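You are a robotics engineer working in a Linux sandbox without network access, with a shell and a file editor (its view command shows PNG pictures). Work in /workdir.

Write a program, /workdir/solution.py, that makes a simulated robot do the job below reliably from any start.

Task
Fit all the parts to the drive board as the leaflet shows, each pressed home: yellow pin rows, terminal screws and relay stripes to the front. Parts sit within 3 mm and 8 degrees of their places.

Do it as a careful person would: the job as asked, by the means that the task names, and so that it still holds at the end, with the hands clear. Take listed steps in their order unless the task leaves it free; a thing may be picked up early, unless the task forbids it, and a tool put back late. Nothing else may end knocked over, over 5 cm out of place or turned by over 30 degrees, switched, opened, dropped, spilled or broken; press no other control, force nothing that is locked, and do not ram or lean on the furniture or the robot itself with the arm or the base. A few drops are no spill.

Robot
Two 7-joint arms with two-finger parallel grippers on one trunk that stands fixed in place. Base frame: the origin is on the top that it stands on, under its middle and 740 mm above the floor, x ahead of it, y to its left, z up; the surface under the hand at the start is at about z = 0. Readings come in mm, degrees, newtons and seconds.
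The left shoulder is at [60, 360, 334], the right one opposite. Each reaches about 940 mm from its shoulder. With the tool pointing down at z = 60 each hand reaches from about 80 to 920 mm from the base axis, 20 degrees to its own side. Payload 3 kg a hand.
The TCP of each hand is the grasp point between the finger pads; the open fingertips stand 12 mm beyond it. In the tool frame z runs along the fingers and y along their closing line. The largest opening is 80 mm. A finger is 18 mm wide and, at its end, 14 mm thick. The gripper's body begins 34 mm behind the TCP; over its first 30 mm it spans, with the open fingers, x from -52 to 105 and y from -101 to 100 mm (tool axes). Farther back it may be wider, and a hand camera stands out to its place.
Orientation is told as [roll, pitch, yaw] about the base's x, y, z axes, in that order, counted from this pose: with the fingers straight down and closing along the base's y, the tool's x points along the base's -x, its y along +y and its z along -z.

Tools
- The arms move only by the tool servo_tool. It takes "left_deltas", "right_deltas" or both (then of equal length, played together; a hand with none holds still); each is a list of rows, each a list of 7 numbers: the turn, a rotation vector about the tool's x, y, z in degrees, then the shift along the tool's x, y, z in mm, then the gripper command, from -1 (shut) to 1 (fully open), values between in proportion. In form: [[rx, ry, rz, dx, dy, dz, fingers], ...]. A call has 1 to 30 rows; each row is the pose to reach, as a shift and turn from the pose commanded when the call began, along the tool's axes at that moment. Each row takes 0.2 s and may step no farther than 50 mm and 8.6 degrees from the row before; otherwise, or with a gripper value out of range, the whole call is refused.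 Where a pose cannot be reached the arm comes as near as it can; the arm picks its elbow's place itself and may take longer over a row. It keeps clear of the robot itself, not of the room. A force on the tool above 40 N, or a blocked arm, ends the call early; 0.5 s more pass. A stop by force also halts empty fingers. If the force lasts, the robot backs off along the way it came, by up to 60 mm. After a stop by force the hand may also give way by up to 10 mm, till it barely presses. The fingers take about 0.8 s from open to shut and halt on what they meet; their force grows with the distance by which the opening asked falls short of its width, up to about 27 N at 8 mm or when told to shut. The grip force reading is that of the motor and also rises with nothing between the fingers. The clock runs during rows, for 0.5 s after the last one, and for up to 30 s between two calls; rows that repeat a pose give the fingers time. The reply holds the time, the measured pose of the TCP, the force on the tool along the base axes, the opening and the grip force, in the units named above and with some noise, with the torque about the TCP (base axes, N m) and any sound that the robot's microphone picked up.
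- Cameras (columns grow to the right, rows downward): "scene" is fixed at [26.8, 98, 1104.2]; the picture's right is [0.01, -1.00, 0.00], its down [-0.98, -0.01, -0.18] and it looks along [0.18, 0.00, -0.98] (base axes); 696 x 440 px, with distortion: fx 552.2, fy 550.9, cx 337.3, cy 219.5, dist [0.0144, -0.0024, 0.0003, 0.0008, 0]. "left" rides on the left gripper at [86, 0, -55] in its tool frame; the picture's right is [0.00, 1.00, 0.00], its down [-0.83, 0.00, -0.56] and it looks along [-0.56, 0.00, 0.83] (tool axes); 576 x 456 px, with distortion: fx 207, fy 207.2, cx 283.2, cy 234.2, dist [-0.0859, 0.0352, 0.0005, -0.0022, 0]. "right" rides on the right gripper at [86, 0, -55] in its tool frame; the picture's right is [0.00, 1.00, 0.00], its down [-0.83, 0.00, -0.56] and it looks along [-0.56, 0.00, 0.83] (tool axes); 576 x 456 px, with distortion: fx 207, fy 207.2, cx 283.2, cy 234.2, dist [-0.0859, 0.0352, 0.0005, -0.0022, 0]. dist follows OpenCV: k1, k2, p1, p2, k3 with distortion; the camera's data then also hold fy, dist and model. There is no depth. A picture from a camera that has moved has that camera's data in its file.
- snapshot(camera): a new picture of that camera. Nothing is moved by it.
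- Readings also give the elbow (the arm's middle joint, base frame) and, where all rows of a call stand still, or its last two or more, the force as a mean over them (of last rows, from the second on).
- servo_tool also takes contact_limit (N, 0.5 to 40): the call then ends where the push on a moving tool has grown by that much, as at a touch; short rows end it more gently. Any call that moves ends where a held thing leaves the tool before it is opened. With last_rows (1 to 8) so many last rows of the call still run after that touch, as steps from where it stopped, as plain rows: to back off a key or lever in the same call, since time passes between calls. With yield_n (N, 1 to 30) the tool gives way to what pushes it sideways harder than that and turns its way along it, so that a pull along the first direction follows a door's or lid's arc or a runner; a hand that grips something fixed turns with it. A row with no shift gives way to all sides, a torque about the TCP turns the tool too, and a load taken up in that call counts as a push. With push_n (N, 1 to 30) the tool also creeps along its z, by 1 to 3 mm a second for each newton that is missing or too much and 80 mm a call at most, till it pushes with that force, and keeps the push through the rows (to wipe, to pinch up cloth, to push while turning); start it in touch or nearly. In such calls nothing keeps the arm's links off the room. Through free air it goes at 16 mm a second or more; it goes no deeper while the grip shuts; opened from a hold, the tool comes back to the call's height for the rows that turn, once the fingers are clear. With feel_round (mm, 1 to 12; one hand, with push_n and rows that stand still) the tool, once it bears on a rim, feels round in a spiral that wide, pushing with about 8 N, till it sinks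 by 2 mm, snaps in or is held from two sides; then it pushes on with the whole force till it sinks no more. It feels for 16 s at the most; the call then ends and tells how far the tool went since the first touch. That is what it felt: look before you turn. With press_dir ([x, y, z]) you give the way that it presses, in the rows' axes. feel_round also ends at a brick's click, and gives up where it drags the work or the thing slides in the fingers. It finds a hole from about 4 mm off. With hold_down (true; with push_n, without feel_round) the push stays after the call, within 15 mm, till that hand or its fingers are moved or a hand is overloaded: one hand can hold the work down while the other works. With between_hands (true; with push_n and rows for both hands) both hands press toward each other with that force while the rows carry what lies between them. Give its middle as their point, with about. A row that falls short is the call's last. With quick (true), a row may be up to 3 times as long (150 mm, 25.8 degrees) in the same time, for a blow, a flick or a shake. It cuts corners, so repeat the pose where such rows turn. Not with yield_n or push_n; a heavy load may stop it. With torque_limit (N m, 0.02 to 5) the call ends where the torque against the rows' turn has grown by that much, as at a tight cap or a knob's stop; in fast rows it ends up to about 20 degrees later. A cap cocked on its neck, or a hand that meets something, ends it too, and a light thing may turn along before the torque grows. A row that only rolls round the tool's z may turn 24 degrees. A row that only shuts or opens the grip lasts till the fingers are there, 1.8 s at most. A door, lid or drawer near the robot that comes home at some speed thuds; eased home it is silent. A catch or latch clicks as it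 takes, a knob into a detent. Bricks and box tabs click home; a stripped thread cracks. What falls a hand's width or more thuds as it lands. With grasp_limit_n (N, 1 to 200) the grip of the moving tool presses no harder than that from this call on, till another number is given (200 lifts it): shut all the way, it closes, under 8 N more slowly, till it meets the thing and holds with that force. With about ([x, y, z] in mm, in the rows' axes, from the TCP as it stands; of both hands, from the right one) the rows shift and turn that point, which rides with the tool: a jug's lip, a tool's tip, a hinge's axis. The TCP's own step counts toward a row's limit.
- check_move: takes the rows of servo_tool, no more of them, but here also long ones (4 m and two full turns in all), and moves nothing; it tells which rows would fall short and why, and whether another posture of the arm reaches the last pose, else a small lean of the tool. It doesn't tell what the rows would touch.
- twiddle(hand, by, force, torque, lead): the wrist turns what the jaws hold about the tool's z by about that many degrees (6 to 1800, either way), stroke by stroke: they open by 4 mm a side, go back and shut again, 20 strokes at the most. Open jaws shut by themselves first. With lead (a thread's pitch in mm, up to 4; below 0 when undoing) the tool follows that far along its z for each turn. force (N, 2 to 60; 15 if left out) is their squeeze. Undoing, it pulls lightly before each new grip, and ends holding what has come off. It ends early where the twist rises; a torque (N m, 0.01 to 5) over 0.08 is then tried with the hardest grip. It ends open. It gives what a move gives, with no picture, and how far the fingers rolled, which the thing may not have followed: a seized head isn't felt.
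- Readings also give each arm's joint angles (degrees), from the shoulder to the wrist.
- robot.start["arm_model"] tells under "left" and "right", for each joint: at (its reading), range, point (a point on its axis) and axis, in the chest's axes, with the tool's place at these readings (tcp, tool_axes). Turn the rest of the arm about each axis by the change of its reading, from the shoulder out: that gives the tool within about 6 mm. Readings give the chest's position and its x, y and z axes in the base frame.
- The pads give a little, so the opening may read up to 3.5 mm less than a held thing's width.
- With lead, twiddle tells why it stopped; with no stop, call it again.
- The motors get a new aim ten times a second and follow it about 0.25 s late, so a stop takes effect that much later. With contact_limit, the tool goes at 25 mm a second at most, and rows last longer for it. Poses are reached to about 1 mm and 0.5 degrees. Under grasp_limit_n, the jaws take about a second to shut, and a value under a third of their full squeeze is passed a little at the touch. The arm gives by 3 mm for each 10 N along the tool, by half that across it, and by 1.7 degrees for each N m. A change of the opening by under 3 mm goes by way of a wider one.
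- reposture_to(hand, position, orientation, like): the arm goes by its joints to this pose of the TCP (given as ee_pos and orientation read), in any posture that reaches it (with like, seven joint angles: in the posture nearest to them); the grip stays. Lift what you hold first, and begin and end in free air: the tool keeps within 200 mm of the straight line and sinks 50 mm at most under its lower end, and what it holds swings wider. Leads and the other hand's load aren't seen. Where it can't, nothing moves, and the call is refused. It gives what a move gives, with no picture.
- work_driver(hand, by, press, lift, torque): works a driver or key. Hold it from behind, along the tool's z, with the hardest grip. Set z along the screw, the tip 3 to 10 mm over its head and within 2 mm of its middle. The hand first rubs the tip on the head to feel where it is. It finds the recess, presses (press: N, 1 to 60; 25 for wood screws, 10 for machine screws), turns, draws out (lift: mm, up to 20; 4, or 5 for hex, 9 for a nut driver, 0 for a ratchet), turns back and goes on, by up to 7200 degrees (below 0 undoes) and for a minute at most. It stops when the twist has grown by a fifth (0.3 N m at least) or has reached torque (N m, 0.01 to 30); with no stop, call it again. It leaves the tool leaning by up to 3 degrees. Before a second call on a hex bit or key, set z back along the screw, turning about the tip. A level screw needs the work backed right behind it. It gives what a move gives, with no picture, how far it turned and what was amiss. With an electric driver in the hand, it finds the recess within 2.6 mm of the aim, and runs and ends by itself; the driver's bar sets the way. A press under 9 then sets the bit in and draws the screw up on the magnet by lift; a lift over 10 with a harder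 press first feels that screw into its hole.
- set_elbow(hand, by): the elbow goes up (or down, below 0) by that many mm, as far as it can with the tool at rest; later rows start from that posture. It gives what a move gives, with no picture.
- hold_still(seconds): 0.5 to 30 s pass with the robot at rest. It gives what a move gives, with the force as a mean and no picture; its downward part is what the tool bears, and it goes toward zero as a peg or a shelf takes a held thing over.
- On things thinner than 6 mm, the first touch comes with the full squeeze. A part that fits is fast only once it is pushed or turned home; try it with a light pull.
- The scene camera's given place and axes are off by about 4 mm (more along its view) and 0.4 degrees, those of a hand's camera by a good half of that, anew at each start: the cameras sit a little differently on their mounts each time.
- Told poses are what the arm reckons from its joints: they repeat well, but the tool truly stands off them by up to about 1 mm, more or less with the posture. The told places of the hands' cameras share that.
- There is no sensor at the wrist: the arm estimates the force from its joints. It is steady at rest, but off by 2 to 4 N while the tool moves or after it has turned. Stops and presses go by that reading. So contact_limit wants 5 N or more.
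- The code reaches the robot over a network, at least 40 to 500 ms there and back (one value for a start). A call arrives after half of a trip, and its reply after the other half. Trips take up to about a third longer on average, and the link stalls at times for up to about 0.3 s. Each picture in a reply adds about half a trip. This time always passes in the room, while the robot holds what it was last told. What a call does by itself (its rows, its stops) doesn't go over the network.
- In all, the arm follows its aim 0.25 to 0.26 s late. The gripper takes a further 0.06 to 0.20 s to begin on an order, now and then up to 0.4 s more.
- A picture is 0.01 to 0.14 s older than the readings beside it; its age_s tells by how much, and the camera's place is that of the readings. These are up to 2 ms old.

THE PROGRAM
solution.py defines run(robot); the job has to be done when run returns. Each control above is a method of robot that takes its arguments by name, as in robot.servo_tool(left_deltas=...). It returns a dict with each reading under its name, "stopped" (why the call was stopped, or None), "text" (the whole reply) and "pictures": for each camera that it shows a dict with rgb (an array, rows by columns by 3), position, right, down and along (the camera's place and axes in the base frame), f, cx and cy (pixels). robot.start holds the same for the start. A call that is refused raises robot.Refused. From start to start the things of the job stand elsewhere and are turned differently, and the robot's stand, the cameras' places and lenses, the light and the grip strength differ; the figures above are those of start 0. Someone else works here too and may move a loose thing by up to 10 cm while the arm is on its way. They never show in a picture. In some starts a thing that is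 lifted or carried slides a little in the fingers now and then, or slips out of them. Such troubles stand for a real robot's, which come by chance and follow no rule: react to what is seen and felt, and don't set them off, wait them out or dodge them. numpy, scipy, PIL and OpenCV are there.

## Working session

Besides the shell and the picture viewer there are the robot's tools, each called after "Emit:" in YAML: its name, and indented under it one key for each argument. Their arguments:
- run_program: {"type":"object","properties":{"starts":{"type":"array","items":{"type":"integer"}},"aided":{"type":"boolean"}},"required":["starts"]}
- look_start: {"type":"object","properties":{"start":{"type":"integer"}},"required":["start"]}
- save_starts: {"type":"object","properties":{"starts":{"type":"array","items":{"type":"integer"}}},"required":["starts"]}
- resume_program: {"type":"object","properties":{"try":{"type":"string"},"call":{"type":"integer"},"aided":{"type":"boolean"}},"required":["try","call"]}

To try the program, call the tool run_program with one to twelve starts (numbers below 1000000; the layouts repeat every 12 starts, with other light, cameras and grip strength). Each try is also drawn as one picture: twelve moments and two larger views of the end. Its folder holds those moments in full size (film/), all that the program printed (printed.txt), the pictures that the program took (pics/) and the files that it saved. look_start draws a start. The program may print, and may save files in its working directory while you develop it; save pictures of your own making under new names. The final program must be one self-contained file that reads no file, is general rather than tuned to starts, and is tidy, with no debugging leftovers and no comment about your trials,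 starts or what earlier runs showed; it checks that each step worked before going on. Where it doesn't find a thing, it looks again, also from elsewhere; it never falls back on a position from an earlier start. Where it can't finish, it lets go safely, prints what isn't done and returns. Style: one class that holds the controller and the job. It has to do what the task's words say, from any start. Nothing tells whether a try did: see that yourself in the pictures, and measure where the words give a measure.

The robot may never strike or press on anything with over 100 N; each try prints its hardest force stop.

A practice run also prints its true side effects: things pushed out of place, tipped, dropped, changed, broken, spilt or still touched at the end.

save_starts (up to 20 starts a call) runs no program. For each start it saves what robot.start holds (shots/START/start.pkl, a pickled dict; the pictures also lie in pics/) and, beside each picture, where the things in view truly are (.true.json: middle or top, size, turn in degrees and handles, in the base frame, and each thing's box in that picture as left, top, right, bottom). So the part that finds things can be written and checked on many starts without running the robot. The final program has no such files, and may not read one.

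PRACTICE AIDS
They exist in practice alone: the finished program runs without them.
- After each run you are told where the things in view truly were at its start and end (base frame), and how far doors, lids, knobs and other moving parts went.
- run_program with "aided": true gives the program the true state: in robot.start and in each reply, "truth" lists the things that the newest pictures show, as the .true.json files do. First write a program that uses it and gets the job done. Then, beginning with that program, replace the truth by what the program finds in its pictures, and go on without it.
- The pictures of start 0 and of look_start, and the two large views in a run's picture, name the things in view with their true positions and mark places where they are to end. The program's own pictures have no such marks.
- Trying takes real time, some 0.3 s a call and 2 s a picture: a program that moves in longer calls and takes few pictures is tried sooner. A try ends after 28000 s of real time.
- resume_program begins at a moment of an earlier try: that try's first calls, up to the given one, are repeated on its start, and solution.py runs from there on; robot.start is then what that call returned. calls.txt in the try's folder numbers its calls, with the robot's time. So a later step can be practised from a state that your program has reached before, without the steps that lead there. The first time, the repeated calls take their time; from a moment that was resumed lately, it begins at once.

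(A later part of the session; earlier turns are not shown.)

```bash
cd /workdir; cat src/a_geometry.py src/b_camera.py src/c_board.py src/d_parts.py
```

```text
"""Fits the modules, fuses, terminal plugs and relays to the drive board.

Lengths are in mm and angles in degrees. A pose is a 4 x 4 matrix. A set of
boxes is a pair of arrays: their poses and their half sizes.
"""
import contextlib
import functools
import itertools
from types import SimpleNamespace as Record

import cv2
import numpy as np
from PIL import Image, ImageDraw, ImageFont
from scipy import ndimage
from scipy.optimize import least_squares
from scipy.spatial import ConvexHull
from scipy.spatial.transform import Rotation

# ---------------------------------------------------------------- geometry

X, Y, Z = np.eye(3)
CORNERS = np.array(list(itertools.product((-1., 1.), repeat=3)))


def shift(x, y=None, z=None):
    pose = np.eye(4)
    pose[:3, 3] = x if y is None else (x, y, z)
    return pose


def turn(axis, degrees=1.):
    """A turn about an axis; the axis alone is taken as a rotation vector."""
    pose = np.eye(4)
    pose[:3, :3] = cv2.Rodrigues(np.radians(np.asarray(axis, float) * degrees))[0]
    return pose


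def nudge(step):
    """The pose of a rotation vector and a shift, in that order."""
    return shift(step[3:6]) @ turn(step[:3])


def about(point, move):
    """A move whose turn goes round a point."""
    return shift(point) @ move @ shift(-point)


def leaning(a, b):
    """The least turn that brings one direction to another."""
    return turn(unit(np.cross(a + 1e-7 * (X + Y), b)), np.degrees(np.arccos(np.clip(a @ b, -1, 1))))


def inverse(pose):
    return np.linalg.inv(pose)


def carry(pose, points):
    """Points given in the pose's frame, told in the outer frame."""
    return np.asarray(points, float) @ pose[:3, :3].T + pose[:3, 3]


def rotation_vector(pose):
    return Rotation.from_matrix(pose[:3, :3]).as_rotvec(degrees=True)


def difference(a, b):
    """The distance and the angle between two poses."""
    cosine = ((a[:3, :3] * b[:3, :3]).sum() - 1) / 2
    return np.linalg.norm(a[:3, 3] - b[:3, 3]), np.degrees(np.arccos(np.clip(cosine, -1, 1)))


def between(poses, length=12., angle=5.):
    """Poses in even steps along straight lines from the first of the given ones to the last."""
    steps = []
    for a, b in zip(poses, poses[1:]):
        move = inverse(a) @ b
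        count = int(max(np.divide(difference(a, b), (length, angle)))) + 1
        whole = np.r_[rotation_vector(move), move[:3, 3]]
        steps += [a @ nudge(whole * (k + 1) / count) for k in range(count)]
    return np.array(steps)


def unit(vector):
    return vector / np.maximum(np.linalg.norm(vector, axis=-1, keepdims=True), 1e-9)


def dot(a, b):
    return (a * b).sum(-1)


def boxes_of(spans, pose=np.eye(4)):
    """Boxes from rows of (x0, x1, y0, y1, z0, z1) in the pose's frame."""
    spans = np.array(spans, float).reshape(-1, 3, 2)
    poses = np.tile(pose, (len(spans), 1, 1))
    poses[:, :3, 3] = carry(pose, spans.mean(2))
    return poses, np.abs(spans[:, :, 1] - spans[:, :, 0]) / 2


NO_BOXES = boxes_of([])


def joined(*box_sets):
    return tuple(np.concatenate(arrays) for arrays in zip(NO_BOXES, *box_sets))


def placed(pose, boxes):
    return pose @ boxes[0], boxes[1]


def within_reach(boxes, point, reach):
    near = sphere_gaps(point, reach, boxes) < 0
    return boxes[0][near], boxes[1][near]


def taller(boxes, height):
    tall = boxes[0][:, 2, 3] + dot(np.abs(boxes[0][:, 2, :3]), boxes[1]) > height
    return boxes[0][tall], boxes[1][tall]


def ray_spans(origins, rays, low, high):
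    """How far along each ray it enters a box, and where it leaves it."""
    inverted = 1 / np.where(rays == 0, 1e-9, rays)
    a, b = (low - origins) * inverted, (high - origins) * inverted
    return np.maximum(np.minimum(a, b).max(-1), 0), np.maximum(a, b).min(-1)


def ray_reach(origins, rays, boxes):
    """How far each ray goes till it meets one of the boxes."""
    reach = np.full(rays.shape[:-1], np.inf)
    for pose, half in zip(*boxes):
        enter, leave = ray_spans(carry(inverse(pose), origins), rays @ pose[:3, :3], -half, half)
        reach = np.where(enter < leave, np.minimum(reach, enter), reach)
    return reach


def ground_under(points, boxes):
    """The height of what lies under some points, which may be a little way into it."""
    return points[..., 2] + 6 - ray_reach(points + 6 * Z, 0 * points - Z, boxes)


def box_gap(poses, halves, fixed, cap):
    """For each of N places of B moving boxes, the least gap to the fixed boxes (cap at most)."""
    fixed_poses, fixed_halves = fixed
    gaps = np.full(len(poses), float(cap))
    near = sphere_gaps(poses[..., :3, 3], np.linalg.norm(halves, axis=-1), fixed) < cap
    n, b, m = np.nonzero(near)
    if not len(n):
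        return gaps
    to_fixed = fixed_poses[m, :3, :3].transpose(0, 2, 1)
    axes = to_fixed @ poses[n, b, :3, :3]
    offset = np.einsum('kij,kj->ki', to_fixed, poses[n, b, :3, 3] - fixed_poses[m, :3, 3])
    mine, other = np.broadcast_to(halves, poses.shape[:2] + (3,))[n, b], fixed_halves[m]
    size = np.abs(axes)
    gap = (np.abs(offset) - other - np.einsum('kij,kj->ki', size, mine)).max(1)
    n, axes, offset, mine, other, size, gap = (
        a[gap < cap] for a in (n, axes, offset, mine, other, size, gap))
    along_mine = np.abs(np.einsum('kij,ki->kj', axes, offset)) - mine - np.einsum('kij,ki->kj', size, other)
    gap = np.maximum(gap, along_mine.max(1, initial=-np.inf))
    u, v = [1, 2, 0], [2, 0, 1]
    for i in range(3):
        across = (np.abs(offset[:, [v[i]]] * axes[:, u[i]] - offset[:, [u[i]]] * axes[:, v[i]])
                  - other[:, [u[i]]] * size[:, v[i]] - other[:, [v[i]]] * size[:, u[i]]
                  - mine[:, u] * size[:, i, v] - mine[:, v] * size[:, i, u])
        length = np.sqrt(np.maximum(1 - axes[:, i] ** 2, 1e-9))
        gap = np.maximum(gap, np.where(length > 1e-2, across / length, -np.inf).max(1, initial=-np.inf))
    np.minimum.at(gaps, n, gap)
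    return gaps


def sphere_gaps(centres, radii, fixed):
    """The gap of every sphere to every fixed box, along a new last axis."""
    poses, halves = fixed
    squares = 0.
    for i in range(3):
        axis = poses[:, :3, i]
        beyond = np.abs(centres @ axis.T - dot(axis, poses[:, :3, 3])) - halves[:, i]
        squares = squares + np.maximum(beyond, 0) ** 2
    return np.sqrt(squares) - np.asarray(radii)[..., None]


# ---------------------------------------------------------------- the robot's shape

HANDS = ('left', 'right')
DOWN = np.diag([-1., 1., -1., 1.])
MIRROR = {'left': np.diag([1., -1., 1., 1.]), 'right': np.eye(4)}
SHOULDER = np.array([60., -360., 334.])  # of the right arm; the left arm is its mirror image
LINKS = ((0, 0, 0), (0, 0, -90), (0, 316, 90), (82.5, 0, 90), (-82.5, 384, -90), (0, 0, 90), (88, 0, 90))
TOOL_LENGTH = 207.
LINK_STEPS = np.array([shift(a, 0, 0) @ turn(X, twist) @ shift(0, 0, d) for a, d, twist in LINKS])
TOOL_STEP = shift(0, 0, TOOL_LENGTH) @ turn(Z, 180)
JOINT_SIGN = np.array([1., 1., 1., -1., 1., -1., 1.])
JOINT_ZERO = np.array([0., 0., 0., 0., 0., 180., 0.])
JOINT_LOW = np.array([-164., -99., -164., 6., -164., -33., -209.])
JOINT_HIGH = np.array([164., 99., 164., 174., 164., 179., 119.])
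ARM_SPHERES = np.array([  # link, centre, radius
    (0, 0, 0, -300, 74), (0, 0, 0, -240, 64), (0, 0, 0, -180, 59), (0, 0, 0, -130, 59), (0, 0, -30, -75, 58),
    (0, 0, -75, 0, 62), (0, 0, -25, 0, 59),
    (1, 0, 0, 25, 59), (1, 0, 0, 75, 62), (1, 0, -75, 30, 58), (1, 0, -130, 0, 59), (1, 0, -175, 0, 59),
    (2, 0, 0, -100, 59), (2, 0, 0, -60, 57), (2, 42, 28, -30, 57), (2, 82, 64, 0, 61), (2, 82, 20, 0, 59),
    (3, 0, 0, 20, 59), (3, 0, 0, 64, 61), (3, -42, 30, 28, 57), (3, -82, 60, 0, 57), (3, -82, 100, 0, 59),
    (4, 0, 0, -235, 59), (4, 0, 20, -195, 54), (4, 0, 55, -150, 46), (4, 0, 72, -105, 44), (4, 0, 80, -60, 46),
    (4, 0, 80, 0, 56), (4, 0, 45, 0, 52),
    (5, 0, 0, 0, 52), (5, 45, 10, 0, 52), (5, 88, 40, 0, 53), (5, 88, -12, 0, 52), (6, 0, 0, 62, 48)], float)
SPHERE_LINK = ARM_SPHERES[:, 0].astype(int)
SPHERE_RADIUS = ARM_SPHERES[:, 4]
FINGER_END = 12.
CAMERA = np.array([[0, -.827, -.562, 85.7], [1, 0, 0, 0], [0, -.562, .827, -54.6], [0, 0, 0, 1]])
HAND_BODY = joined(
    boxes_of([(-18, 18, -97, 97, -50, -34), (-25, 25, -101, 101, -60, -41), (-32, 32, -104, 104, -100, -56),
              (-52, -20, -16, 16, -75, -43), (-27, 27, -104, 104, -138, -100), (-43, 43, -43, 43, -150, -97)]),
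    boxes_of([(-12, 12, -12, 12, -25, 0)], CAMERA),
    boxes_of([(-36, 36, -6, 6, -6, 6)], shift(60, 0, -82) @ turn(Y, -26)))
ARM_FEET = boxes_of([row for side in (360, -360) for row in ((-95, 45, side - 96, side + 96, 0, 40),
                                                             (-80, 60, side - 68, side + 68, 0, 140))])
TRUNK = joined(boxes_of([(-125, 73, -27, 27, 76, 106), (-50, 50, -50, 50, 0, 30), (-45, 45, -38, 38, 0, 76)]),
               boxes_of([(-19, 19, -19, 19, 0, 1200)], shift(0, 0, 100) @ turn(Y, -14)))
FIXED_PARTS = joined(TRUNK, ARM_FEET, *[boxes_of([(0, 70, -96, 96, 0, 16), (0, 102, -72, 72, 0, 20),
                                                  (0, 126, -40, 40, 0, 100)], shift(0, side, 0)) for side in (360, -360)])


def link_poses(joints):
    """The poses of the right arm's seven links and its tool, for N postures."""
    angles = np.radians(np.atleast_2d(joints) * JOINT_SIGN + JOINT_ZERO)
    turns = np.tile(np.eye(4), angles.shape + (1, 1))
    turns[..., 0, 0] = turns[..., 1, 1] = np.cos(angles)
    turns[..., 1, 0], turns[..., 0, 1] = np.sin(angles), -np.sin(angles)
    steps = [*(LINK_STEPS @ turns).swapaxes(0, 1), TOOL_STEP]
    return np.stack(list(itertools.accumulate(steps, np.matmul, initial=shift(SHOULDER)))[1:], 1)


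def arm_shape(hand, joints):
    """The tool's pose and the centres of the arm's spheres, for N postures."""
    poses, mirror = link_poses(joints), MIRROR[hand]
    links = poses[:, SPHERE_LINK]
    centres = np.einsum('nsij,sj->nsi', links[..., :3, :3], ARM_SPHERES[:, 1:4]) + links[..., :3, 3]
    return mirror @ poses[:, 7] @ mirror, centres * mirror.diagonal()[:3]


def postures(hand, tool, last_joint=None, margin=1.):
    """All postures that reach the tool's pose, for a range of angles of the last joint."""
    tool = MIRROR[hand] @ tool @ MIRROR[hand]
    if last_joint is None:
        last_joint = np.arange(JOINT_LOW[6] + 2, JOINT_HIGH[6], 3.)
    t7 = np.radians(last_joint)
    x6 = np.sin(t7)[:, None] * tool[:3, 1] - np.cos(t7)[:, None] * tool[:3, 0]
    y6 = -tool[:3, 2]
    reach = SHOULDER - (tool[:3, 3] + TOOL_LENGTH * y6 - LINKS[6][0] * x6)
    upper, lower, crank = LINKS[2][1], LINKS[4][1], LINKS[3][0]
    l1, l2 = np.hypot(upper, crank), np.hypot(lower, crank)
    found = []
    with np.errstate(invalid='ignore'):
        t4 = (np.arctan2(upper, crank) + np.arctan2(lower, crank) - 2 * np.pi
              + np.arccos((l1 * l1 + l2 * l2 - dot(reach, reach)) / (2 * l1 * l2)))
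        c4, s4 = np.cos(t4)[:, None], np.sin(t4)[:, None]
        across, along = crank - crank * c4 - upper * s4, crank * s4 - upper * c4 - lower
        a, b = dot(reach, x6), reach @ y6
        for wrist in (1, -1):
            t6 = np.arctan2(a, b) + wrist * np.arccos(along[:, 0] / np.hypot(a, b))
            c6, s6 = np.cos(t6)[:, None], np.sin(t6)[:, None]
            z5, x5 = s6 * x6 + c6 * y6, c6 * x6 - s6 * y6
            x4 = unit((reach - along * z5) / across)
            t5 = np.arctan2(-dot(x5, np.cross(x4, z5)), dot(x5, x4))
            x3, z3 = c4 * x4 - s4 * z5, s4 * x4 + c4 * z5
            t1, t2 = np.arctan2(z3[:, 1], z3[:, 0]), np.arccos(z3[:, 2])
            z2 = np.stack([-np.sin(t1), np.cos(t1), 0 * t1], 1)
            t3 = np.arctan2(dot(x3, z2), dot(x3, np.cross(z2, z3)))
            found += [np.stack([t1, t2, t3, t4, t5, t6, t7], 1),
                      np.stack([t1 + np.pi, -t2, t3 + np.pi, t4, t5, t6, t7], 1)]
    joints = (np.degrees(np.concatenate(found)) - JOINT_ZERO) * JOINT_SIGN
    joints = (joints[np.isfinite(joints).all(1)] - JOINT_LOW) % 360 + JOINT_LOW
    return joints[joint_room(joints).min(1) >= margin]


def followed(hand, joints, tools):
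    """How N postures change as the tool passes through some poses, and whether each keeps up with it."""
    track, keeps_up = [], np.ones(len(joints), bool)
    for tool in MIRROR[hand] @ tools @ MIRROR[hand]:
        for _ in range(3):
            poses = link_poses(joints)
            axes, at = poses[:, :7, :3, 2] * JOINT_SIGN[:, None], poses[:, 7, :3]
            miss = np.c_[tool[:3, 3] - at[..., 3], 100 * np.cross(at[..., :3], tool[:3, :3], axis=-2).sum(-1)]
            rates = np.concatenate([np.cross(axes, at[:, None, :, 3] - poses[:, :7, :3, 3]), 200 * axes], -1)
            free = rates * np.clip(joint_room(joints) / 6, .01, 1)[..., None]
            step = free @ np.linalg.solve(rates.swapaxes(1, 2) @ free + np.eye(6), miss[..., None])
            joints = np.clip(joints + np.clip(np.degrees(step[..., 0]), -9, 9), JOINT_LOW, JOINT_HIGH)
        keeps_up &= np.abs(miss).max(1) < 1
        track.append(joints)
    return np.stack(track, 1), keeps_up


def joint_room(joints):
    return np.minimum(joints - JOINT_LOW, JOINT_HIGH - joints)


@functools.cache
def finger_boxes(opening):
    """The boxes of both fingers in the tool's frame."""
    sides = [turn(Z, angle) @ shift(0, opening / 2, 0) for angle in (0, 180)]
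    return joined(*[boxes_of([(-9, 9, 0, 14, -8, FINGER_END)], side) for side in sides],
                  *[boxes_of([(-9.5, 9.5, -11, 0, -46, -4)], side @ shift(0, 14, FINGER_END) @ turn(X, 19))
                    for side in sides])


def tool_gap(tools, boxes, fixed, cap=20.):
    """For N poses of the tool, the least gap between boxes that ride on it and fixed ones."""
    return box_gap(tools[:, None] @ boxes[0], boxes[1], fixed, cap)


def hand_boxes(opening):
    return joined(HAND_BODY, finger_boxes(opening))


def hand_to_spheres(tools, boxes, centres, radii):
    """For N poses of the tool, the least gap between boxes that ride on it and spheres."""
    in_tool = (centres - tools[:, None, :3, 3]) @ tools[:, :3, :3]
    return sphere_gaps(in_tool, radii, boxes).min((1, 2))


def spheres_gap(centres, radii, other_centres, other_radii):
    """For N places of some spheres, the least gap to other spheres."""
    squares = (dot(centres, centres)[..., None] + dot(other_centres, other_centres)[..., None, :]
               - 2 * centres @ other_centres.swapaxes(-1, -2))
    return (np.sqrt(np.abs(squares)) - radii[:, None] - other_radii).min((-1, -2))


def own_gap(tools, centres):
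    """For N postures, the least gap between the hand or wrist and the same arm's lower links."""
    number = np.arange(len(SPHERE_LINK)) - np.argmax(SPHERE_LINK == 4)
    lower, wrist = SPHERE_LINK <= 1, number >= 3
    near = lower | ((number >= 0) & (number < 4))
    return np.minimum(spheres_gap(centres[:, lower], SPHERE_RADIUS[lower], centres[:, wrist], SPHERE_RADIUS[wrist] - 5),
                      hand_to_spheres(tools, HAND_BODY, centres[:, near], SPHERE_RADIUS[near]))

< truncated lines 334-338 >
...0), axis=1) + twist


# ---------------------------------------------------------------- cameras

def camera_pose(picture):
    """The pose of a picture's camera as it is told."""
    pose = shift(np.array(picture['position'], float))
    u, _, vt = np.linalg.svd(np.column_stack([picture[axis] for axis in ('right', 'down', 'along')]))
    pose[:3, :3] = u @ vt
    return pose


def lens_of(picture):
    """The camera's lens, with the ray through each pixel."""
    height, width = picture['rgb'].shape[:2]
    focal = np.array([picture['f'], picture.get('fy', picture['f'])], float)
    middle = np.array([picture['cx'], picture['cy']], float)
    lens = Record(focal=focal, middle=middle, size=np.array([width, height]),
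                  bend=np.array(picture.get('dist', np.zeros(5)), float))
    seen = (np.stack(np.meshgrid(np.arange(width), np.arange(height)), -1) - middle) / focal
    flat = seen.copy()
    for _ in range(8):
        flat += seen - bent(lens, flat)
    lens.rays = np.dstack([flat, np.ones((height, width))]).astype(np.float32)
    lens.field = np.abs(flat).max((0, 1))
    return lens


def bent(lens, flat):
    k1, k2, p1, p2, k3 = lens.bend
    x, y = flat[..., 0], flat[..., 1]
    r2 = x * x + y * y
    radial = 1 + r2 * (k1 + r2 * (k2 + r2 * k3))
    return np.stack([x * radial + 2 * p1 * x * y + p2 * (r2 + 2 * x * x),
                     y * radial + p1 * (r2 + 2 * y * y) + 2 * p2 * x * y], -1)


def project(view, points):
    """The pixels of points of the base frame; what is out of view lands beyond the picture's rim."""
    local = (np.asarray(points, float) - view.pose[:3, 3]) @ view.pose[:3, :3]
    flat = local[..., :2] / np.maximum(local[..., 2:], 1e-3)
    flat = np.clip(flat, -1.5 * view.lens.field, 1.5 * view.lens.field)
    return bent(view.lens, flat) * view.lens.focal + view.lens.middle


def inside(view, pixels, rim=0):
    return ((pixels >= rim) & (pixels <= view.lens.size - 1 - rim)).all(-1)


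def sample(image, pixels):
    """The image's values at a 2-D array of pixels; zero beyond its rim."""
    return cv2.remap(image, pixels.astype(np.float32), None, cv2.INTER_LINEAR)


def in_sight(view, pixels):
    """Whether the pixels show the room, rather than the camera's own hand."""
    return sample(view.clear, pixels) > 0


def clear_of_hand(lens, opening):
    """The part of a hand camera's picture that its own hand leaves clear."""
    camera = Record(pose=CAMERA, lens=lens)
    clear = np.ones(lens.rays.shape[:2], np.uint8)
    rays = lens.rays @ CAMERA[:3, :3].T
    clear[rays[..., 2] < -.42 * rays[..., 0]] = 0
    for pose, half in zip(*finger_boxes(opening)):
        outline = project(camera, carry(pose, CORNERS * (half + 3.5))).astype(np.int32)
        cv2.fillConvexPoly(clear, cv2.convexHull(outline), 0)
    return clear


def nearest_views(views, point, hiding):
    """The nearest few of the views that show a point."""
    eyes = np.array([view.pose[:3, 3] for view in views])
    distances, spots = np.linalg.norm(eyes - point, axis=1), plane(shift(point), 12, 12, 12)
    open_ = ray_reach(eyes, unit(point - eyes), hiding) > distances - 12
    return [views[k] for k in np.argsort(distances) if open_[k] and in_sight(views[k], project(views[k], spots)).all()][:4]


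def plane(pose, half_width, half_height, step):
    """A grid of points about the pose's origin in its x-y plane, with y upward."""
    across, up = (np.arange(-int(half / step), int(half / step) + 1) * step for half in (half_width, half_height))
    return pose[:3, 3] + across[:, None] * pose[:3, 0] - up[:, None, None] * pose[:3, 1]


# ---------------------------------------------------------------- the drive board
# Its frame lies in the middle of its face, with x to the right and y to the back.

BOARD_HEIGHT = 21.5
BOARD_HALF = (112, 75)
LABELS = (  # the print on the board: text, x, y, width, height
    ('MOTOR A', -84.3, 43.5, 26.5, 4.1), ('MOTOR B', -44.6, 43.5, 26.3, 4.1), ('MOTOR C', -4.3, 43.5, 26.7, 4.1),
    ('DRIVER A', -84.05, -5.1, 27.8, 4.1), ('DRIVER B', -44.3, -5., 27.6, 4.1), ('DRIVER C', -4.1, -4.9, 27.6, 4.1),
    ('RELAY A', 42.1, 34.7, 24.7, 4.1), ('RELAY B', 41.9, -9.2, 24.4, 4.1), ('12 V IN', 89.5, 43.6, 19.1, 4.1),
    ('10 A', 89.7, 6.95, 11.6, 4.1), ('15 A', 89.65, -24.95, 11.6, 4.1), ('20 A', 89.4, -56.9, 11.9, 4.1),
    ('PROCESSOR', -65.85, -59.6, 28.6, 3.2), ('GYRO', -8.2, -55.85, 17., 4.1), ('RADIO', 42.05, -57.1, 18., 4.1),
    ('BALL', -91.5, -69.35, 16., 4.6), ('ROBOT', -70.5, -69.3, 22., 4.6), ('DRIVE', -49., -69.25, 18.2, 4.6),
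    ('BOARD', -26.6, -69.25, 22., 4.6), ('REV C', -2.65, -69.2, 18.5, 4.6))
PRINT_STEP = .33
SOCKETS = [  # in the leaflet's order, with how deep the part goes in
    Record(name=name, x=x, y=y, length=length, width=width, height=height, depth=depth)
    for name, places, length, width, height, depth in (
        ('white radio module', [(42, -42)], 28, 22, 8.5, 6),
        ('purple gyro module', [(-8, -42)], 20.5, 19.5, 8.5, 6),
        ('blue processor module', [(-66, -42)], 43, 27, 8.5, 6),
        ('red driver module', [(-84, 8), (-44, 8), (-4, 8)], 23, 17, 8.5, 6),
        ('yellow blade fuse', [(90, -46)], 21, 7.5, 8.5, 6.5),
        ('blue blade fuse', [(90, -14)], 21, 7.5, 8.5, 6.5),
        ('red blade fuse', [(90, 18)], 21, 7.5, 8.5, 6.5),
        ('orange terminal plug', [(90, 54)], 13, 11.6, 8.5, 8),
        ('green terminal plug', [(-84, 54), (-44, 54), (-4, 54)], 18, 11.6, 8.5, 8),
        ('black relay', [(42, 52), (42, 8)], 18, 25, 10.5, 9))
    for x, y in places]
SOCKET_BOXES = boxes_of([(s.x - s.length / 2, s.x + s.length / 2, s.y - s.width / 2, s.y + s.width / 2, 0, s.height)
                         for s in SOCKETS])
BOARD_BOXES = boxes_of([  # the base plate, the face, the room under it, the clamps, the coloured fields of the fuses
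    (-142, 142, -85, 85, -BOARD_HEIGHT, -15.5), (-112, 112, -75, 75, -1.6, 0), (-112, 112, -60, 60, -15.5, -1),
    (111, 127, -56, 56, -15.5, 3), (-127, -111, -56, 56, -15.5, 3),
    *[(s.x - 15, s.x + 15, s.y - 8, s.y + 8, 0, .1) for s in SOCKETS if 'fuse' in s.name]])


@functools.cache
def print_of(text, width, height):
    """A label as it looks from above."""
    sheet = Image.new('L', (700, 120))
    ImageDraw.Draw(sheet).text((10, 10), text, 255, ImageFont.load_default(72), stroke_width=2)
    ink = np.array(sheet.crop(sheet.getbbox()), np.float32)
    size, rim = np.array(ink.shape[::-1]), 30
    grid = plane(np.eye(4), width / 2 + 1, height / 2 + 1, PRINT_STEP)[..., :2] / (width, -height)
    return sample(cv2.GaussianBlur(np.pad(ink, rim), None, 4), grid * size + (size - 1) / 2 + rim)


def peak_of(scores):
    """The best score of a map and its offset from the middle (rightward, upward), between the cells."""
    row, column = np.add(np.unravel_index(scores[1:-1, 1:-1].argmax(), np.subtract(scores.shape, 2)), 1)
    before, best, after = np.transpose([scores[row, column - 1:column + 2], scores[row - 1:row + 2, column]])
    between = np.clip((before - after) / np.minimum(before - 2 * best + after, -1e-6) / 2, -1, 1)
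    return best[0], ((column, row) + between - np.array(scores.shape[::-1]) // 2) * (1, -1)


def find_labels(view, board, reach):
    """The labels that a view shows near their places: their spots on the board and the rays to them."""
    found = []
    for text, x, y, width, height in LABELS:
        pixels = project(view, plane(board @ shift(x, y, 0), width / 2 + 1 + reach, height / 2 + 1 + reach, PRINT_STEP))
        patch = sample(view.rgb, pixels)[..., 0].astype(np.float32)
        score, offset = peak_of(cv2.matchTemplate(patch, print_of(text, width, height), cv2.TM_CCOEFF_NORMED))
        spot = board @ shift(*(x, y) + offset * PRINT_STEP, 0)
        if score > .62 and in_sight(view, project(view, plane(spot, width / 2 + 2, 4, 2))).all():
            found.append(((x, y, 0), sample(view.lens.rays, project(view, spot[:3, 3])[None, None])[0, 0]))
    return found


def calibration(views, board, reach):
    """Corrects an arm's frame and its camera's mount so that its views agree on the board's print.

    Returns both and the number of labels that agree.
    """
    found = [(view.told, *label) for view in views for label in find_labels(view, board, reach)]
    if not found:
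        return np.eye(4), np.eye(4), 0
    told, spots, rays = (np.array(column) for column in zip(*found))
    doubt = np.array([.1, .1, 5, 30, 30, 2, .4, .4, .4, 3, 3, 3])

    def misses(x):
        cameras = nudge(x[:6]) @ inverse(board) @ told @ nudge(x[6:])
        local = np.einsum('nij,ni->nj', cameras[:, :3, :3], spots - cameras[:, :3, 3])
        return local[:, :2] - rays[:, :2] * local[:, 2:]

    x = np.zeros(12)
    for spread in (reach, reach / 2, 2., 1., .5, .5):
        weights = 1 / (1 + dot(misses(x), misses(x))[:, None] / spread ** 2)
        x = least_squares(lambda x: np.r_[(misses(x) * weights).ravel() / .4, x / doubt], x).x
    agreed = (np.linalg.norm(misses(x), axis=1) < .8).sum()
    return board @ nudge(x[:6]) @ inverse(board), nudge(x[6:]), agreed


# ---------------------------------------------------------------- the parts
# A part's frame lies in the middle of its lower end and is turned like the board's when it is fitted.
# Its looks are rows of (colour, x0, x1, y0, y1, z0, z1).

COLOURS = dict(
    blue=(20, 63, 154), purple=(102, 35, 138), beige=(215, 190, 155), red=(150, 12, 10), yellow=(200, 145, 25),
    orange=(225, 98, 18), green=(65, 158, 78), black=(36, 33, 32), silver=(210, 198, 185), gold=(150, 115, 60))
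PITCH = 2.54


def block(colour, x, y, length, width, z0, z1):
    return colour, x - length / 2, x + length / 2, y - width / 2, y + width / 2, z0, z1


def module(colour, length, rows, pins, *fittings):
    looks = [block(colour, 0, 0, length, rows + PITCH, 8.5, 10.1)]
    for strip, y in (('yellow', -rows / 2), ('black', rows / 2)):
        looks += [block(strip, 0, y, pins * PITCH, 2.3, *heights) for heights in ((6, 8.5), (10.1, 10.9))]
        looks += [block('gold', (pin - (pins - 1) / 2) * PITCH, y, .7, .7, 0, 6) for pin in range(pins)]
    return looks + [block(*fitting) for fitting in fittings]


def plug(colour, poles):
    looks = [block(colour, 0, 0, poles * 5 - .2, 12, 8, 20), block(colour, 0, -1, poles * 5 - 1.6, 5, 0, 8),
             block(colour, 0, 2.5, poles * 5 - 4.6, 2, 0, 8)]
    for x in (np.arange(poles) - (poles - 1) / 2) * 5:
        looks += [block('silver', x, -6.3, 3, .8, 13.2, 16), block('black', x, 1.35, 3, 4.3, 20, 20.05),
                  block('silver', x, 2.3, 2.6, 1.4, 20, 20.1)]
    return looks


def fuse(colour):
    return [block(colour, 0, 0, 18.5, 3.9, 6.5, 17.2), block(colour, 0, 0, 18.5, 5.3, 17.2, 18.7),
            block('silver', -4.6, 0, 5.2, .6, 0, 6.5), block('silver', 4.6, 0, 5.2, .6, 0, 6.5)]


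def relay():
    return [block('black', 0, 0, 15.2, 22.8, 9, 35), block('silver', 0, -8, 13.5, 4.8, 35, 35.1),
            block('silver', 0, 7.5, 6.3, .8, 0, 9), block('silver', 0, .5, 6.3, .8, 0, 9),
            block('gold', -4.5, -7, .8, 4.8, 0, 9), block('gold', 4.5, -7, .8, 4.8, 0, 9),
            *[block('silver', x, y, length, 3.5, 35, 35.1) for x, length in ((-2.5, 4.8), (3.4, 2.4)) for y in (0, 5.6)]]


LOOKS = {  # those that are easiest to tell come first
    'green terminal plug': plug('green', 3),
    'blue processor module': module('blue', 45, 22.86, 16, ('black', 2, 0, 9, 9, 10.1, 11.5),
                                    ('silver', -19.4, 0, 7.4, 9, 10.1, 13), ('silver', -9, 3.9, 3.7, 3.4, 10.1, 11.3)),
    'purple gyro module': module('purple', 21, 15.24, 7, ('black', -4, 0, 4.1, 4.6, 10.1, 11)),
    'blue blade fuse': fuse('blue'), 'yellow blade fuse': fuse('yellow'), 'orange terminal plug': plug('orange', 2),
    'white radio module': module('beige', 30, 17.78, 10, ('silver', -5, 0, 16, 12.2, 10.1, 12.5)),
    'red blade fuse': fuse('red'), 'black relay': relay(),
    'red driver module': module('red', 20.6, 12.7, 8, ('silver', -2, 0, 9, 9, 10.1, 12.7),
                                *[('silver', 2 * fin - 2, 0, 1, 9, 12.7, 22.3) for fin in range(-2, 3)],
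                                ('silver', 7.2, 0, 2.7, 2.7, 10.1, 11.4))}


def spread_directions(count):
    height = 1 - (2 * np.arange(count) + 1) / count
    angle = np.arange(count) * np.pi * (3 - np.sqrt(5))
    return np.column_stack([np.sqrt(1 - height ** 2) * f(angle) for f in (np.cos, np.sin)] + [height])


SIGHTS = spread_directions(150)


def rests_of(corners):
    """The directions that point up when a body rests on level ground; its corners are told from its centre."""
    planes = np.unique(ConvexHull(corners).equations.round(3), axis=0)
    feet = -planes[:, :3] * planes[:, 3:]
    ups = -unit(planes[(feet @ planes[:, :3].T + planes[:, 3]).max(1) < .05, :3])
    ups = ups[np.argsort(-(ups @ corners.T).min(1))]
    return ups[~np.tril(ups @ ups.T > .99, -1).any(1)]


@functools.cache
def model_of(name):
    """A part's blocks, and spots on its surface with the area that each shows from every side."""
    looks = LOOKS[name]
    spans = np.array([row[1:] for row in looks], np.float32).reshape(-1, 3, 2)
    low, high = spans[..., 0], spans[..., 1]
    model = Record(name=name, low=low, high=high, middle=(low.min(0) + high.max(0)) / 2,
                   colours=np.array([list(COLOURS).index(row[0]) for row in looks]),
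                   corners=(low + high)[:, None] / 2 + CORNERS * (high - low)[:, None] / 2)
    model.radius = np.linalg.norm(model.corners - model.middle, axis=-1).max()
    model.boxes = boxes_of(np.c_[low.min(0), high.max(0)])
    model.blocks = boxes_of(spans)
    model.twins = [np.eye(4)] + [turn(Z, 180)] * ('fuse' in name)
    model.stem = low[low[:, 2] > 0, 2].min()  # how far it may stand in a socket or in a pad's slot
    model.body = boxes_of(spans[low[:, 2] > 0])
    model.centre = np.average((low + high) / 2, 0, (high - low).prod(1))
    model.rests = rests_of(model.corners.reshape(-1, 3) - model.centre)
    spots = []
    for index, axis, side in itertools.product(range(len(looks)), range(3), (-1, 1)):
        size = high[index] - low[index]
        counts = np.where(np.arange(3) == axis, 1, np.ceil(size / (model.radius / 6.5))).astype(int)
        shares = (np.indices(counts).reshape(3, -1).T + .5) / counts
        shares[:, axis] = .5 + .51 * side
        area = size.prod() / size[axis] / len(shares)
        if np.median(size) > 1 and area > .5:
            spots += [(low[index] + share * size, side * area * np.eye(3)[axis], index) for share in shares]
    spots, normals, owners = (np.array(column) for column in zip(*spots))
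    shown = np.maximum(SIGHTS @ normals.T, 0)
    for index in set(owners):
        enter, leave = ray_spans(spots, SIGHTS[:, None], low[index], high[index])
        shown[enter < leave] = 0
    seen = shown.any(0)
    model.spots, model.shown = spots[seen].astype(np.float32), shown[:, seen].astype(np.float32)
    model.spot_colours = model.colours[owners[seen]]
    return model
```

```bash
cd /workdir; sed -n 330,338p src/a_geometry.py; cat src/e_vision.py
```

```text
    near = lower | ((number >= 0) & (number < 4))
    return np.minimum(spheres_gap(centres[:, lower], SPHERE_RADIUS[lower], centres[:, wrist], SPHERE_RADIUS[wrist] - 5),
                      hand_to_spheres(tools, HAND_BODY, centres[:, near], SPHERE_RADIUS[near]))


def strain(joints, ease):
    """How awkward N postures are, given the room that each has."""
    twist = np.maximum(np.abs(joints[:, [0, 2, 4]]) - (90, 60, 70), 0).sum(1)
    return np.maximum(20 - ease, 0) ** 2 / 3 + np.linalg.norm(joints * (.2, .1, .4, 0, .3, 0, 0), axis=1) + twist


# ---------------------------------------------------------------- telling colours apart

HUE_BINS, LIGHT_BINS = 72, 12
HUE_STEP, LIGHT_STEP, DARK = .02, .28, 30.


def hue_of(rgb):
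    red, green, blue = np.moveaxis(np.asarray(rgb, np.float32), -1, 0)
    light = red + green + blue + DARK
    return (red - green) / light, ((red + green) / 2 - blue) / light, np.log(light / DARK)


def colour_bins(rgb):
    a, b, light = hue_of(rgb)
    index = (a / HUE_STEP + HUE_BINS / 2, b / HUE_STEP + HUE_BINS / 2, light / LIGHT_STEP)
    return np.ravel_multi_index([i.astype(int) for i in index], (HUE_BINS, HUE_BINS, LIGHT_BINS), mode='clip')


def colour_shares(rgb):
    """The share that every colour bin has of some pixels."""
    counts = np.bincount(colour_bins(rgb), minlength=HUE_BINS ** 2 * LIGHT_BINS).astype(np.float32)
    return ndimage.gaussian_filter(counts.reshape(HUE_BINS, HUE_BINS, LIGHT_BINS), (1, 1, .8)).ravel() / (len(rgb) + 1)


@functools.cache
def colour_chances():
    """For each of the parts' colours, the chance of every colour bin, in any light and with any sheen."""
    luck = np.random.default_rng(0).normal(size=(50000, 6))
    light = .35 * np.exp(.6 * luck[:, :1] + .04 * luck[:, 1:4])
    sheen = 22 * np.exp(luck[:, 4:5] + (.12 + .3 * luck[:, 5:]) * (1, 0, -.4))
    return np.array([colour_shares(np.minimum((rgb + sheen) * light, 255)) for rgb in COLOURS.values()])


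def colour_evidence(rgb, surroundings):
    """For each of the parts' colours, how much likelier every pixel is that colour than its surroundings."""
    bins, rare = colour_bins(rgb), 3e-5
    return np.clip(np.log((colour_chances()[:, bins] + rare) / (colour_shares(surroundings)[bins] + 2 * rare)), -2, 2)


# ---------------------------------------------------------------- finding a part's pose

COARSE, FINE = (3., 2.2, 2.2, 1.5), (1.3,) * 3 + (.7,) * 4  # the blur, in pixels, of each round of aligning


def cast(patch, pose, low, high, depth):
    """Draws boxes of a frame into the patch's depths; returns the number of the face at each pixel, or -1."""
    to_boxes = (inverse(pose) @ patch.pose).astype(np.float32)
    corners = carry(inverse(to_boxes), (low + high)[:, None] / 2 + CORNERS * (high - low)[:, None] / 2)
    pixels = corners[..., :2] / np.maximum(corners[..., 2:], 1e-3) * patch.focal + patch.half
    frames = np.clip(np.c_[pixels.min(1), pixels.max(1) + 1], 0, len(depth)).astype(int)
    inverted = 1 / (np.tensordot(to_boxes[:3, :3], patch.rays, 1) + np.float32(1e-9))
    low, high = ((bound - to_boxes[:3, 3]).astype(np.float32)[..., None, None] for bound in (low, high))
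    faces = np.full(depth.shape, -1)
    for index, (x0, y0, x1, y1) in enumerate(frames):
        if x0 < x1 and y0 < y1:
            a, b = low[index] * inverted[:, y0:y1, x0:x1], high[index] * inverted[:, y0:y1, x0:x1]
            enters = np.minimum(a, b)
            enter = enters.max(0)
            hit = (enter < np.minimum(np.maximum(a, b).min(0), depth[y0:y1, x0:x1])) & (enter > 0)
            np.copyto(depth[y0:y1, x0:x1], enter, where=hit)
            np.copyto(faces[y0:y1, x0:x1], 3 * index + np.where(enters[2] == enter, 2, enters[1] == enter), where=hit)
    return faces


def patch_of(view, middle, radius, others, step=.42):
    """What a view shows round a point, as if the camera were aimed at it, with the depth of known boxes."""
    along = middle - view.pose[:3, 3]
    distance, half = np.linalg.norm(along), int(radius / step)
    right = unit(np.cross(view.pose[:3, :3] @ (.3, 1, 0), along))
    patch = Record(pose=view.pose.copy(), half=half, step=step, focal=distance / step)
    patch.pose[:3, :3] = np.column_stack([right, np.cross(unit(along), right), unit(along)])
    rows, columns = (np.indices((2 * half + 1,) * 2) - half) / patch.focal
    patch.rays = np.array([columns, rows, np.ones_like(rows)], np.float32)
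    pixels = project(view, carry(patch.pose, np.moveaxis(patch.rays, 0, -1)))
    patch.rgb = cv2.remap(view.rgb, pixels.astype(np.float32), None, cv2.INTER_CUBIC, borderMode=cv2.BORDER_REPLICATE)
    patch.valid = in_sight(view, pixels)
    patch.tone = np.sqrt(patch.rgb + np.float32(12))
    patch.softness = max(.5, .7 / np.linalg.norm(pixels[half, half] - pixels[half, half + 1]))
    wide = project(view, carry(patch.pose, np.moveaxis(patch.rays[:, ::2, ::2], 0, -1) * (1.5, 1.5, 1)))
    ring = (np.hypot(rows, columns)[::2, ::2] * patch.focal > .55 * half) & in_sight(view, wide)
    patch.evidence = colour_evidence(blurred(patch.rgb, .7), sample(view.rgb, wide)[ring]) * patch.valid
    patch.depth = np.full(rows.shape, 1e4, np.float32)
    patch.regions = np.zeros(rows.shape, int)
    for pose, size in zip(*others):
        faces = cast(patch, pose, -size[None], size[None], patch.depth)
        patch.regions[faces >= 0] = faces[faces >= 0] + patch.regions.max() + 1
    patch.regions = np.unique(patch.regions, return_inverse=True)[1].reshape(rows.shape)
    return patch


def blurred(image, spread):
    return cv2.GaussianBlur(image, None, spread)


def spots_seen(model, rotations, middles, patch):
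    """For many poses of a part: the pixel of each of its spots, the area that it shows, and whether it is unhidden."""
    axes, away = patch.pose[:3, :3].astype(np.float32), (middles - patch.pose[:3, 3]).astype(np.float32)
    local = (axes.T @ rotations) @ (model.spots - model.middle).T + (away @ axes)[..., None]
    scale = np.float32(patch.focal) / local[:, 2]
    column, row = (np.clip(local[:, i] * scale + (patch.half + .5), 0, 2 * patch.half).astype(int) for i in (0, 1))
    pixel = row * len(patch.depth) + column
    sight = (np.einsum('nij,ni->nj', rotations, away) @ SIGHTS.T).argmin(1)
    return pixel, model.shown[sight], local[:, 2] < patch.depth.take(pixel) + 2


def colour_scores(model, rotations, middles, patches, maps):
    """For many poses of a part, the evidence of its colours where it would be seen."""
    scores = 0.
    for patch, evidence in zip(patches, maps):
        pixel, area, unhidden = spots_seen(model, rotations, middles, patch)
        scores = scores + dot(area, np.where(unhidden, evidence.take(model.spot_colours * patch.depth.size + pixel), -.7))
    return scores / len(patches)


def allowed_sinking(model, uprightness, ground):
    """How far a part may stand in ground of some height: pads and sockets take its stem."""
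    return model.stem * (uprightness > .9) * (ground > 10) * (np.abs(ground - BOARD_HEIGHT) > 5)


def misplacement(model, pose, others):
    """How far a part would float or be sunk, beyond the doubt of a fit."""
    gap, body_gap = (tool_gap(pose[None], boxes, others)[0] for boxes in (model.blocks, model.body))
    may_sink = allowed_sinking(model, pose[2, 2], ground_under(carry(pose, model.middle), others))
    return max(gap - 2, -(body_gap if may_sink else gap) - 2, 0)


def likely_poses(model, patches, middle, others, random, count, resting):
    """The poses near a point that best explain the colours seen, among those that rest level or among all."""
    rotations = np.array([(turn(Z, yaw) @ leaning(up, Z))[:3, :3] for up in model.rests for yaw in range(0, 360, 20)]
                         if resting else Rotation.random(250, random).as_matrix(), np.float32)
    middles, hull = np.tile(middle, (len(rotations), 1)), (model.corners.reshape(-1, 3) - model.middle).T
    for stage, (reach, swing, kept) in enumerate(((2, 10, 100), (1.2, 7, 40), (.8, 4, 24), (.4, 2.5, count))):
        maps = [np.array([blurred(layer, reach / patch.step * .6) for layer in patch.evidence]) for patch in patches]
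        if stage == 0:
            spots = middle + random.uniform(-8, 8, (600, 3))
            scores = colour_scores(model, rotations[random.integers(len(rotations), size=600)], spots, patches, maps)
            middles[:] = np.median(spots[np.argsort(-scores)[:12]], 0)
        tries = max(4, 500 // len(rotations))
        for _ in range(4):
            steps = random.normal(size=(len(rotations), tries, 6)) * random.uniform(.3, 1, (len(rotations), tries, 1))
            steps[:, 0] = steps[..., :2 * resting] = 0
            turns = Rotation.from_rotvec(steps.reshape(-1, 6)[:, :3] * swing, degrees=True).as_matrix()
            rotations = turns.astype(np.float32) @ rotations.repeat(tries, 0)
            middles = (middles[:, None] + steps[..., 3:] * reach).reshape(-1, 3)
            ground = np.maximum(ground_under(middles, others), 0) if resting else -20
            floor = ground - 1.5 - allowed_sinking(model, rotations[:, 2, 2], ground)
            middles[:, 2] = np.maximum(middles[:, 2], floor - (rotations[:, 2] @ hull).min(1))
            scores = colour_scores(model, rotations, middles, patches, maps)
            best = scores.reshape(-1, tries).argmax(1) + np.arange(0, len(scores), tries)
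            rotations, middles, scores = rotations[best], middles[best], scores[best]
        order = np.argsort(-scores)
        alike = np.einsum('aij,bij->ab', rotations[order], rotations[order]) > 1 + 2 * np.cos(np.radians(20))
        order = order[~np.tril(alike, -1).any(1)][:kept]
        rotations, middles = rotations[order], middles[order]
    return rotations, middles


def standing_poses(model, patches, middle, others, count):
    """The upright poses near a point in which the part's light and dark spots best match those seen."""
    places = plane(shift(middle), 12, 12, 1.7).reshape(-1, 3) * (1, 1, 0)
    grounds = np.unique(np.maximum(ground_under(places + middle * Z, others), 0).round())
    heights = np.unique([grounds, grounds - allowed_sinking(model, 1, grounds)]) + model.middle[2]
    middles = (places + heights[:, None, None] * Z).reshape(-1, 3)
    own, lights = hue_of(list(COLOURS.values()))[2][model.spot_colours], [hue_of(patch.rgb)[2] for patch in patches]
    found = []
    for yaw in range(0, 360, 15):
        rotations, scores = np.tile(np.float32(turn(Z, yaw)[:3, :3]), (len(middles), 1, 1)), 0.
        for patch, light in zip(patches, lights):
            pixel, area, _ = spots_seen(model, rotations, middles, patch)
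            a, b = (values - (dot(area, values) / area.sum(1))[:, None]
                    for values in (own, blurred(light, .8 / patch.step).take(pixel)))
            scores = scores + dot(area, a * b) / np.sqrt(dot(area, a * a) * dot(area, b * b + .01) + 1)
        found.append((-scores.max(), yaw, rotations[0], middles[scores.argmax()]))
    return [np.array(column) for column in zip(*sorted(found)[:count])][2:]


def first_guesses(model, patches, middle, others, random, count):
    """Poses to begin a fit from, each with whether it rests level. A black part is also told by its print."""
    found = [(likely_poses(model, patches, middle, others, random, count, True), True),
             (likely_poses(model, patches, middle, others, random, round(.4 * count), False), False)]
    if model.name.startswith('black'):
        found.append((standing_poses(model, patches, middle, others, round(.3 * count)), True))
    for (rotations, middles), resting in found:
        for rotation, place in zip(rotations, middles):
            pose = shift(place - rotation @ model.middle)
            pose[:3, :3] = rotation
            yield pose, resting


def painted(tone, valid, regions):
    """A patch as it would look with these regions, each in the smoothly changing tone that it shows."""
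    cell, count = 5, regions.max() + 1
    rims = cv2.morphologyEx(regions.astype(np.uint8), cv2.MORPH_GRADIENT, np.ones((3, 3), np.uint8)) > 0
    cells = np.arange(len(regions)) // cell
    size = cells[-1] + 1
    slots = ((cells[:, None] * size + cells) * count + regions).ravel()
    weights = (np.where(rims, .15, 1.) * valid + 1e-4).ravel()
    sums = [np.bincount(slots, weights * layer, size * size * count) for layer in (1, *tone.reshape(len(slots), -1).T)]
    sums = [blurred(layer.reshape(size, size, count).astype(np.float32), 1.3).ravel()[slots] for layer in sums]
    return (np.stack(sums[1:], -1) / sums[0][:, None]).reshape(tone.shape)


def drawn(model, pose, patch):
    """The part's colour at each pixel (or -1), the depths, and the patch's regions with the part in it."""
    depth = patch.depth + np.float32(1.5)
    faces = cast(patch, pose, model.low, model.high, depth)
    kinds = np.unique(model.colours, return_inverse=True)[1]
    regions = np.where(faces < 0, patch.regions, patch.regions.max() + 1 + 3 * kinds[faces // 3] + faces % 3)
    return np.where(faces < 0, -1, model.colours[faces // 3]), depth, regions


def aligned(model, pose, patches, spreads, doubt, axes=np.eye(4)):
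    """Moves a pose till the part's edges lie on those seen. The doubt holds it back, round and along some axes."""
    moved, hold = np.zeros(6), np.diag(1 / np.square(doubt))
    for spread in spreads:
        curvature, slope = hold.copy(), -hold @ moved
        pivot = shift(carry(pose, model.middle) - axes[:3, 3]) @ axes
        for patch in patches:
            colours, depth, regions = drawn(model, pose, patch)
            tone = np.dstack([patch.tone, .5 * patch.evidence[model.colours[0]]])
            guess = painted(tone, patch.valid, regions)
            np.maximum(guess[..., 3], .5, out=guess[..., 3], where=colours == model.colours[0])
            np.minimum(guess[..., 3], 0, out=guess[..., 3], where=colours < 0)
            guess = blurred(guess, np.hypot(spread, patch.softness))
            window = np.ones((2 * int(spread + patch.softness + .8) + 1,) * 2, np.uint8)
            nearest = cv2.erode(np.where(colours < 0, np.float32(1e5), depth), window)
            used = (nearest < cv2.erode(patch.depth, window) + 1.5) & patch.valid
            if used.sum() < 50:
                continue
            miss = (blurred(tone, spread) - guess)[used]
            across, down = (cv2.Sobel(guess, -1, *way, scale=1 / 8)[used] for way in ((1, 0), (0, 1)))
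            rays, distance = patch.rays[:, used].T, nearest[used][:, None]
            to_pivot = inverse(pivot) @ patch.pose
            pull = np.stack([-across, -down, across * rays[:, :1] + down * rays[:, 1:2]], -1)
            pull = (pull * (patch.focal / distance)[..., None]) @ to_pivot[:3, :3].T
            arms = np.radians(carry(to_pivot, rays * distance))[:, None]
            rates = np.concatenate([np.cross(arms, pull), pull], -1)
            squares = dot(miss, miss)
            weights = 1 / (squares + 4 * np.median(squares) + .5 * (dot(across, across) + dot(down, down)) + .01)
            weighted = (rates * weights[:, None, None] / 30).reshape(-1, 6).T
            curvature += weighted @ rates.reshape(-1, 6)
            slope += weighted @ miss.ravel() * 1.6
        step = np.linalg.solve(curvature, slope)
        step /= max(1, np.abs(step / (5, 5, 5, 1, 1, 1)).max())
        moved += step
        pose = pivot @ nudge(step) @ inverse(pivot) @ pose
    return pose


def judged(model, pose, patches):
    """How well a pose explains the patches, by edges and by colours."""
    edges = colour = area = 0.
    for patch in patches:
        colours, _, regions = drawn(model, pose, patch)
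        seen = blurred(patch.tone, .7)
        misses = [seen - blurred(painted(patch.tone, patch.valid, split), np.hypot(.7, patch.softness))
                  for split in (patch.regions, regions)]
        without, with_part = (np.log(dot(miss, miss) + .3) for miss in misses)
        edges += (without - with_part)[patch.valid].sum()
        shown = (colours >= 0) & patch.valid
        colour += np.take_along_axis(patch.evidence, colours[None], 0)[0][shown].sum()
        area += shown.sum()
    return Record(model=model, pose=pose, middle=carry(pose, model.middle), edges=edges / (area + 50),
                  colour=colour / (area + 50), score=(edges + colour) * patches[0].step ** 2 / len(patches))


def glimpsed(model, views, middle, others, random):
    """A rough fit of a part that lies somewhere near a point, with its merit."""
    patches = [patch_of(view, middle, model.radius + 12, others, .9) for view in views]
    poses = [aligned(model, pose, patches, (1.5, 1.5, 1, .7), (.01 if resting else 10,) * 2 + (30, 10, 10, 10))
             for pose, resting in first_guesses(model, patches, middle, others, random, 2)]
    fits = [judged(model, pose, patches) for pose in poses]
    for fit in fits:
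        fit.score /= 1 + (misplacement(model, fit.pose, others) / 6) ** 2
    best = max(fits, key=lambda fit: fit.score)
    best.merit = best.score / model.shown.sum(1).mean() * np.clip(.3 + best.colour / 4, .1, .5)
    return best


def turned_by(model, a, b):
    """The angle between two poses of a part, less a half turn where that makes no difference."""
    return min(difference(a, b @ twin)[1] for twin in model.twins)


def fitted(model, views, middle, others, random, expected=()):
    """The best fit of a part that lies near a point, with the share of its score that a rival pose gets.

    Poses that rest level or are expected are favoured; those that float or sink are not.
    """
    patches = [patch_of(view, middle, model.radius + 8, others) for view in views]

    def fit_from(pose, resting, spreads):
        pose = aligned(model, pose, patches, spreads, (.01 if resting else 30,) * 2 + (30, 10, 10, 10))
        fit = judged(model, pose, patches)
        fit.amiss = misplacement(model, pose, others)
        fit.resting = bool(resting and carry(pose, model.corners)[..., 2].min() < ground_under(fit.middle, others) + 2)
        foreseen = any(np.less(difference(pose, other), (3, 15)).all() for other in expected)
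        fit.score += abs(fit.score) * (.12 * fit.resting + .15 * foreseen - .05 * fit.amiss)
        return fit

    fits = [fit_from(*guess, COARSE) for guess in first_guesses(model, patches, middle, others, random, 10)]
    fits += [fit_from(pose, pose[2, 2] > .999, FINE) for pose in expected]
    fits.sort(key=lambda fit: -fit.score)
    fits = [fit_from(fit.pose, fit.resting, FINE) for fit in fits[:3]]
    best = max(fits, key=lambda fit: fit.score)
    fits += [fit_from(best.pose @ about(model.middle, turn(Z, 180)), best.resting, FINE), fit_from(best.pose, False, FINE)]
    best = max(fits, key=lambda fit: fit.score)
    rivals = [fit.score for fit in fits if turned_by(model, fit.pose, best.pose) > 35]
    best.rival = max(rivals, default=0) / max(best.score, 1)
    return best
```

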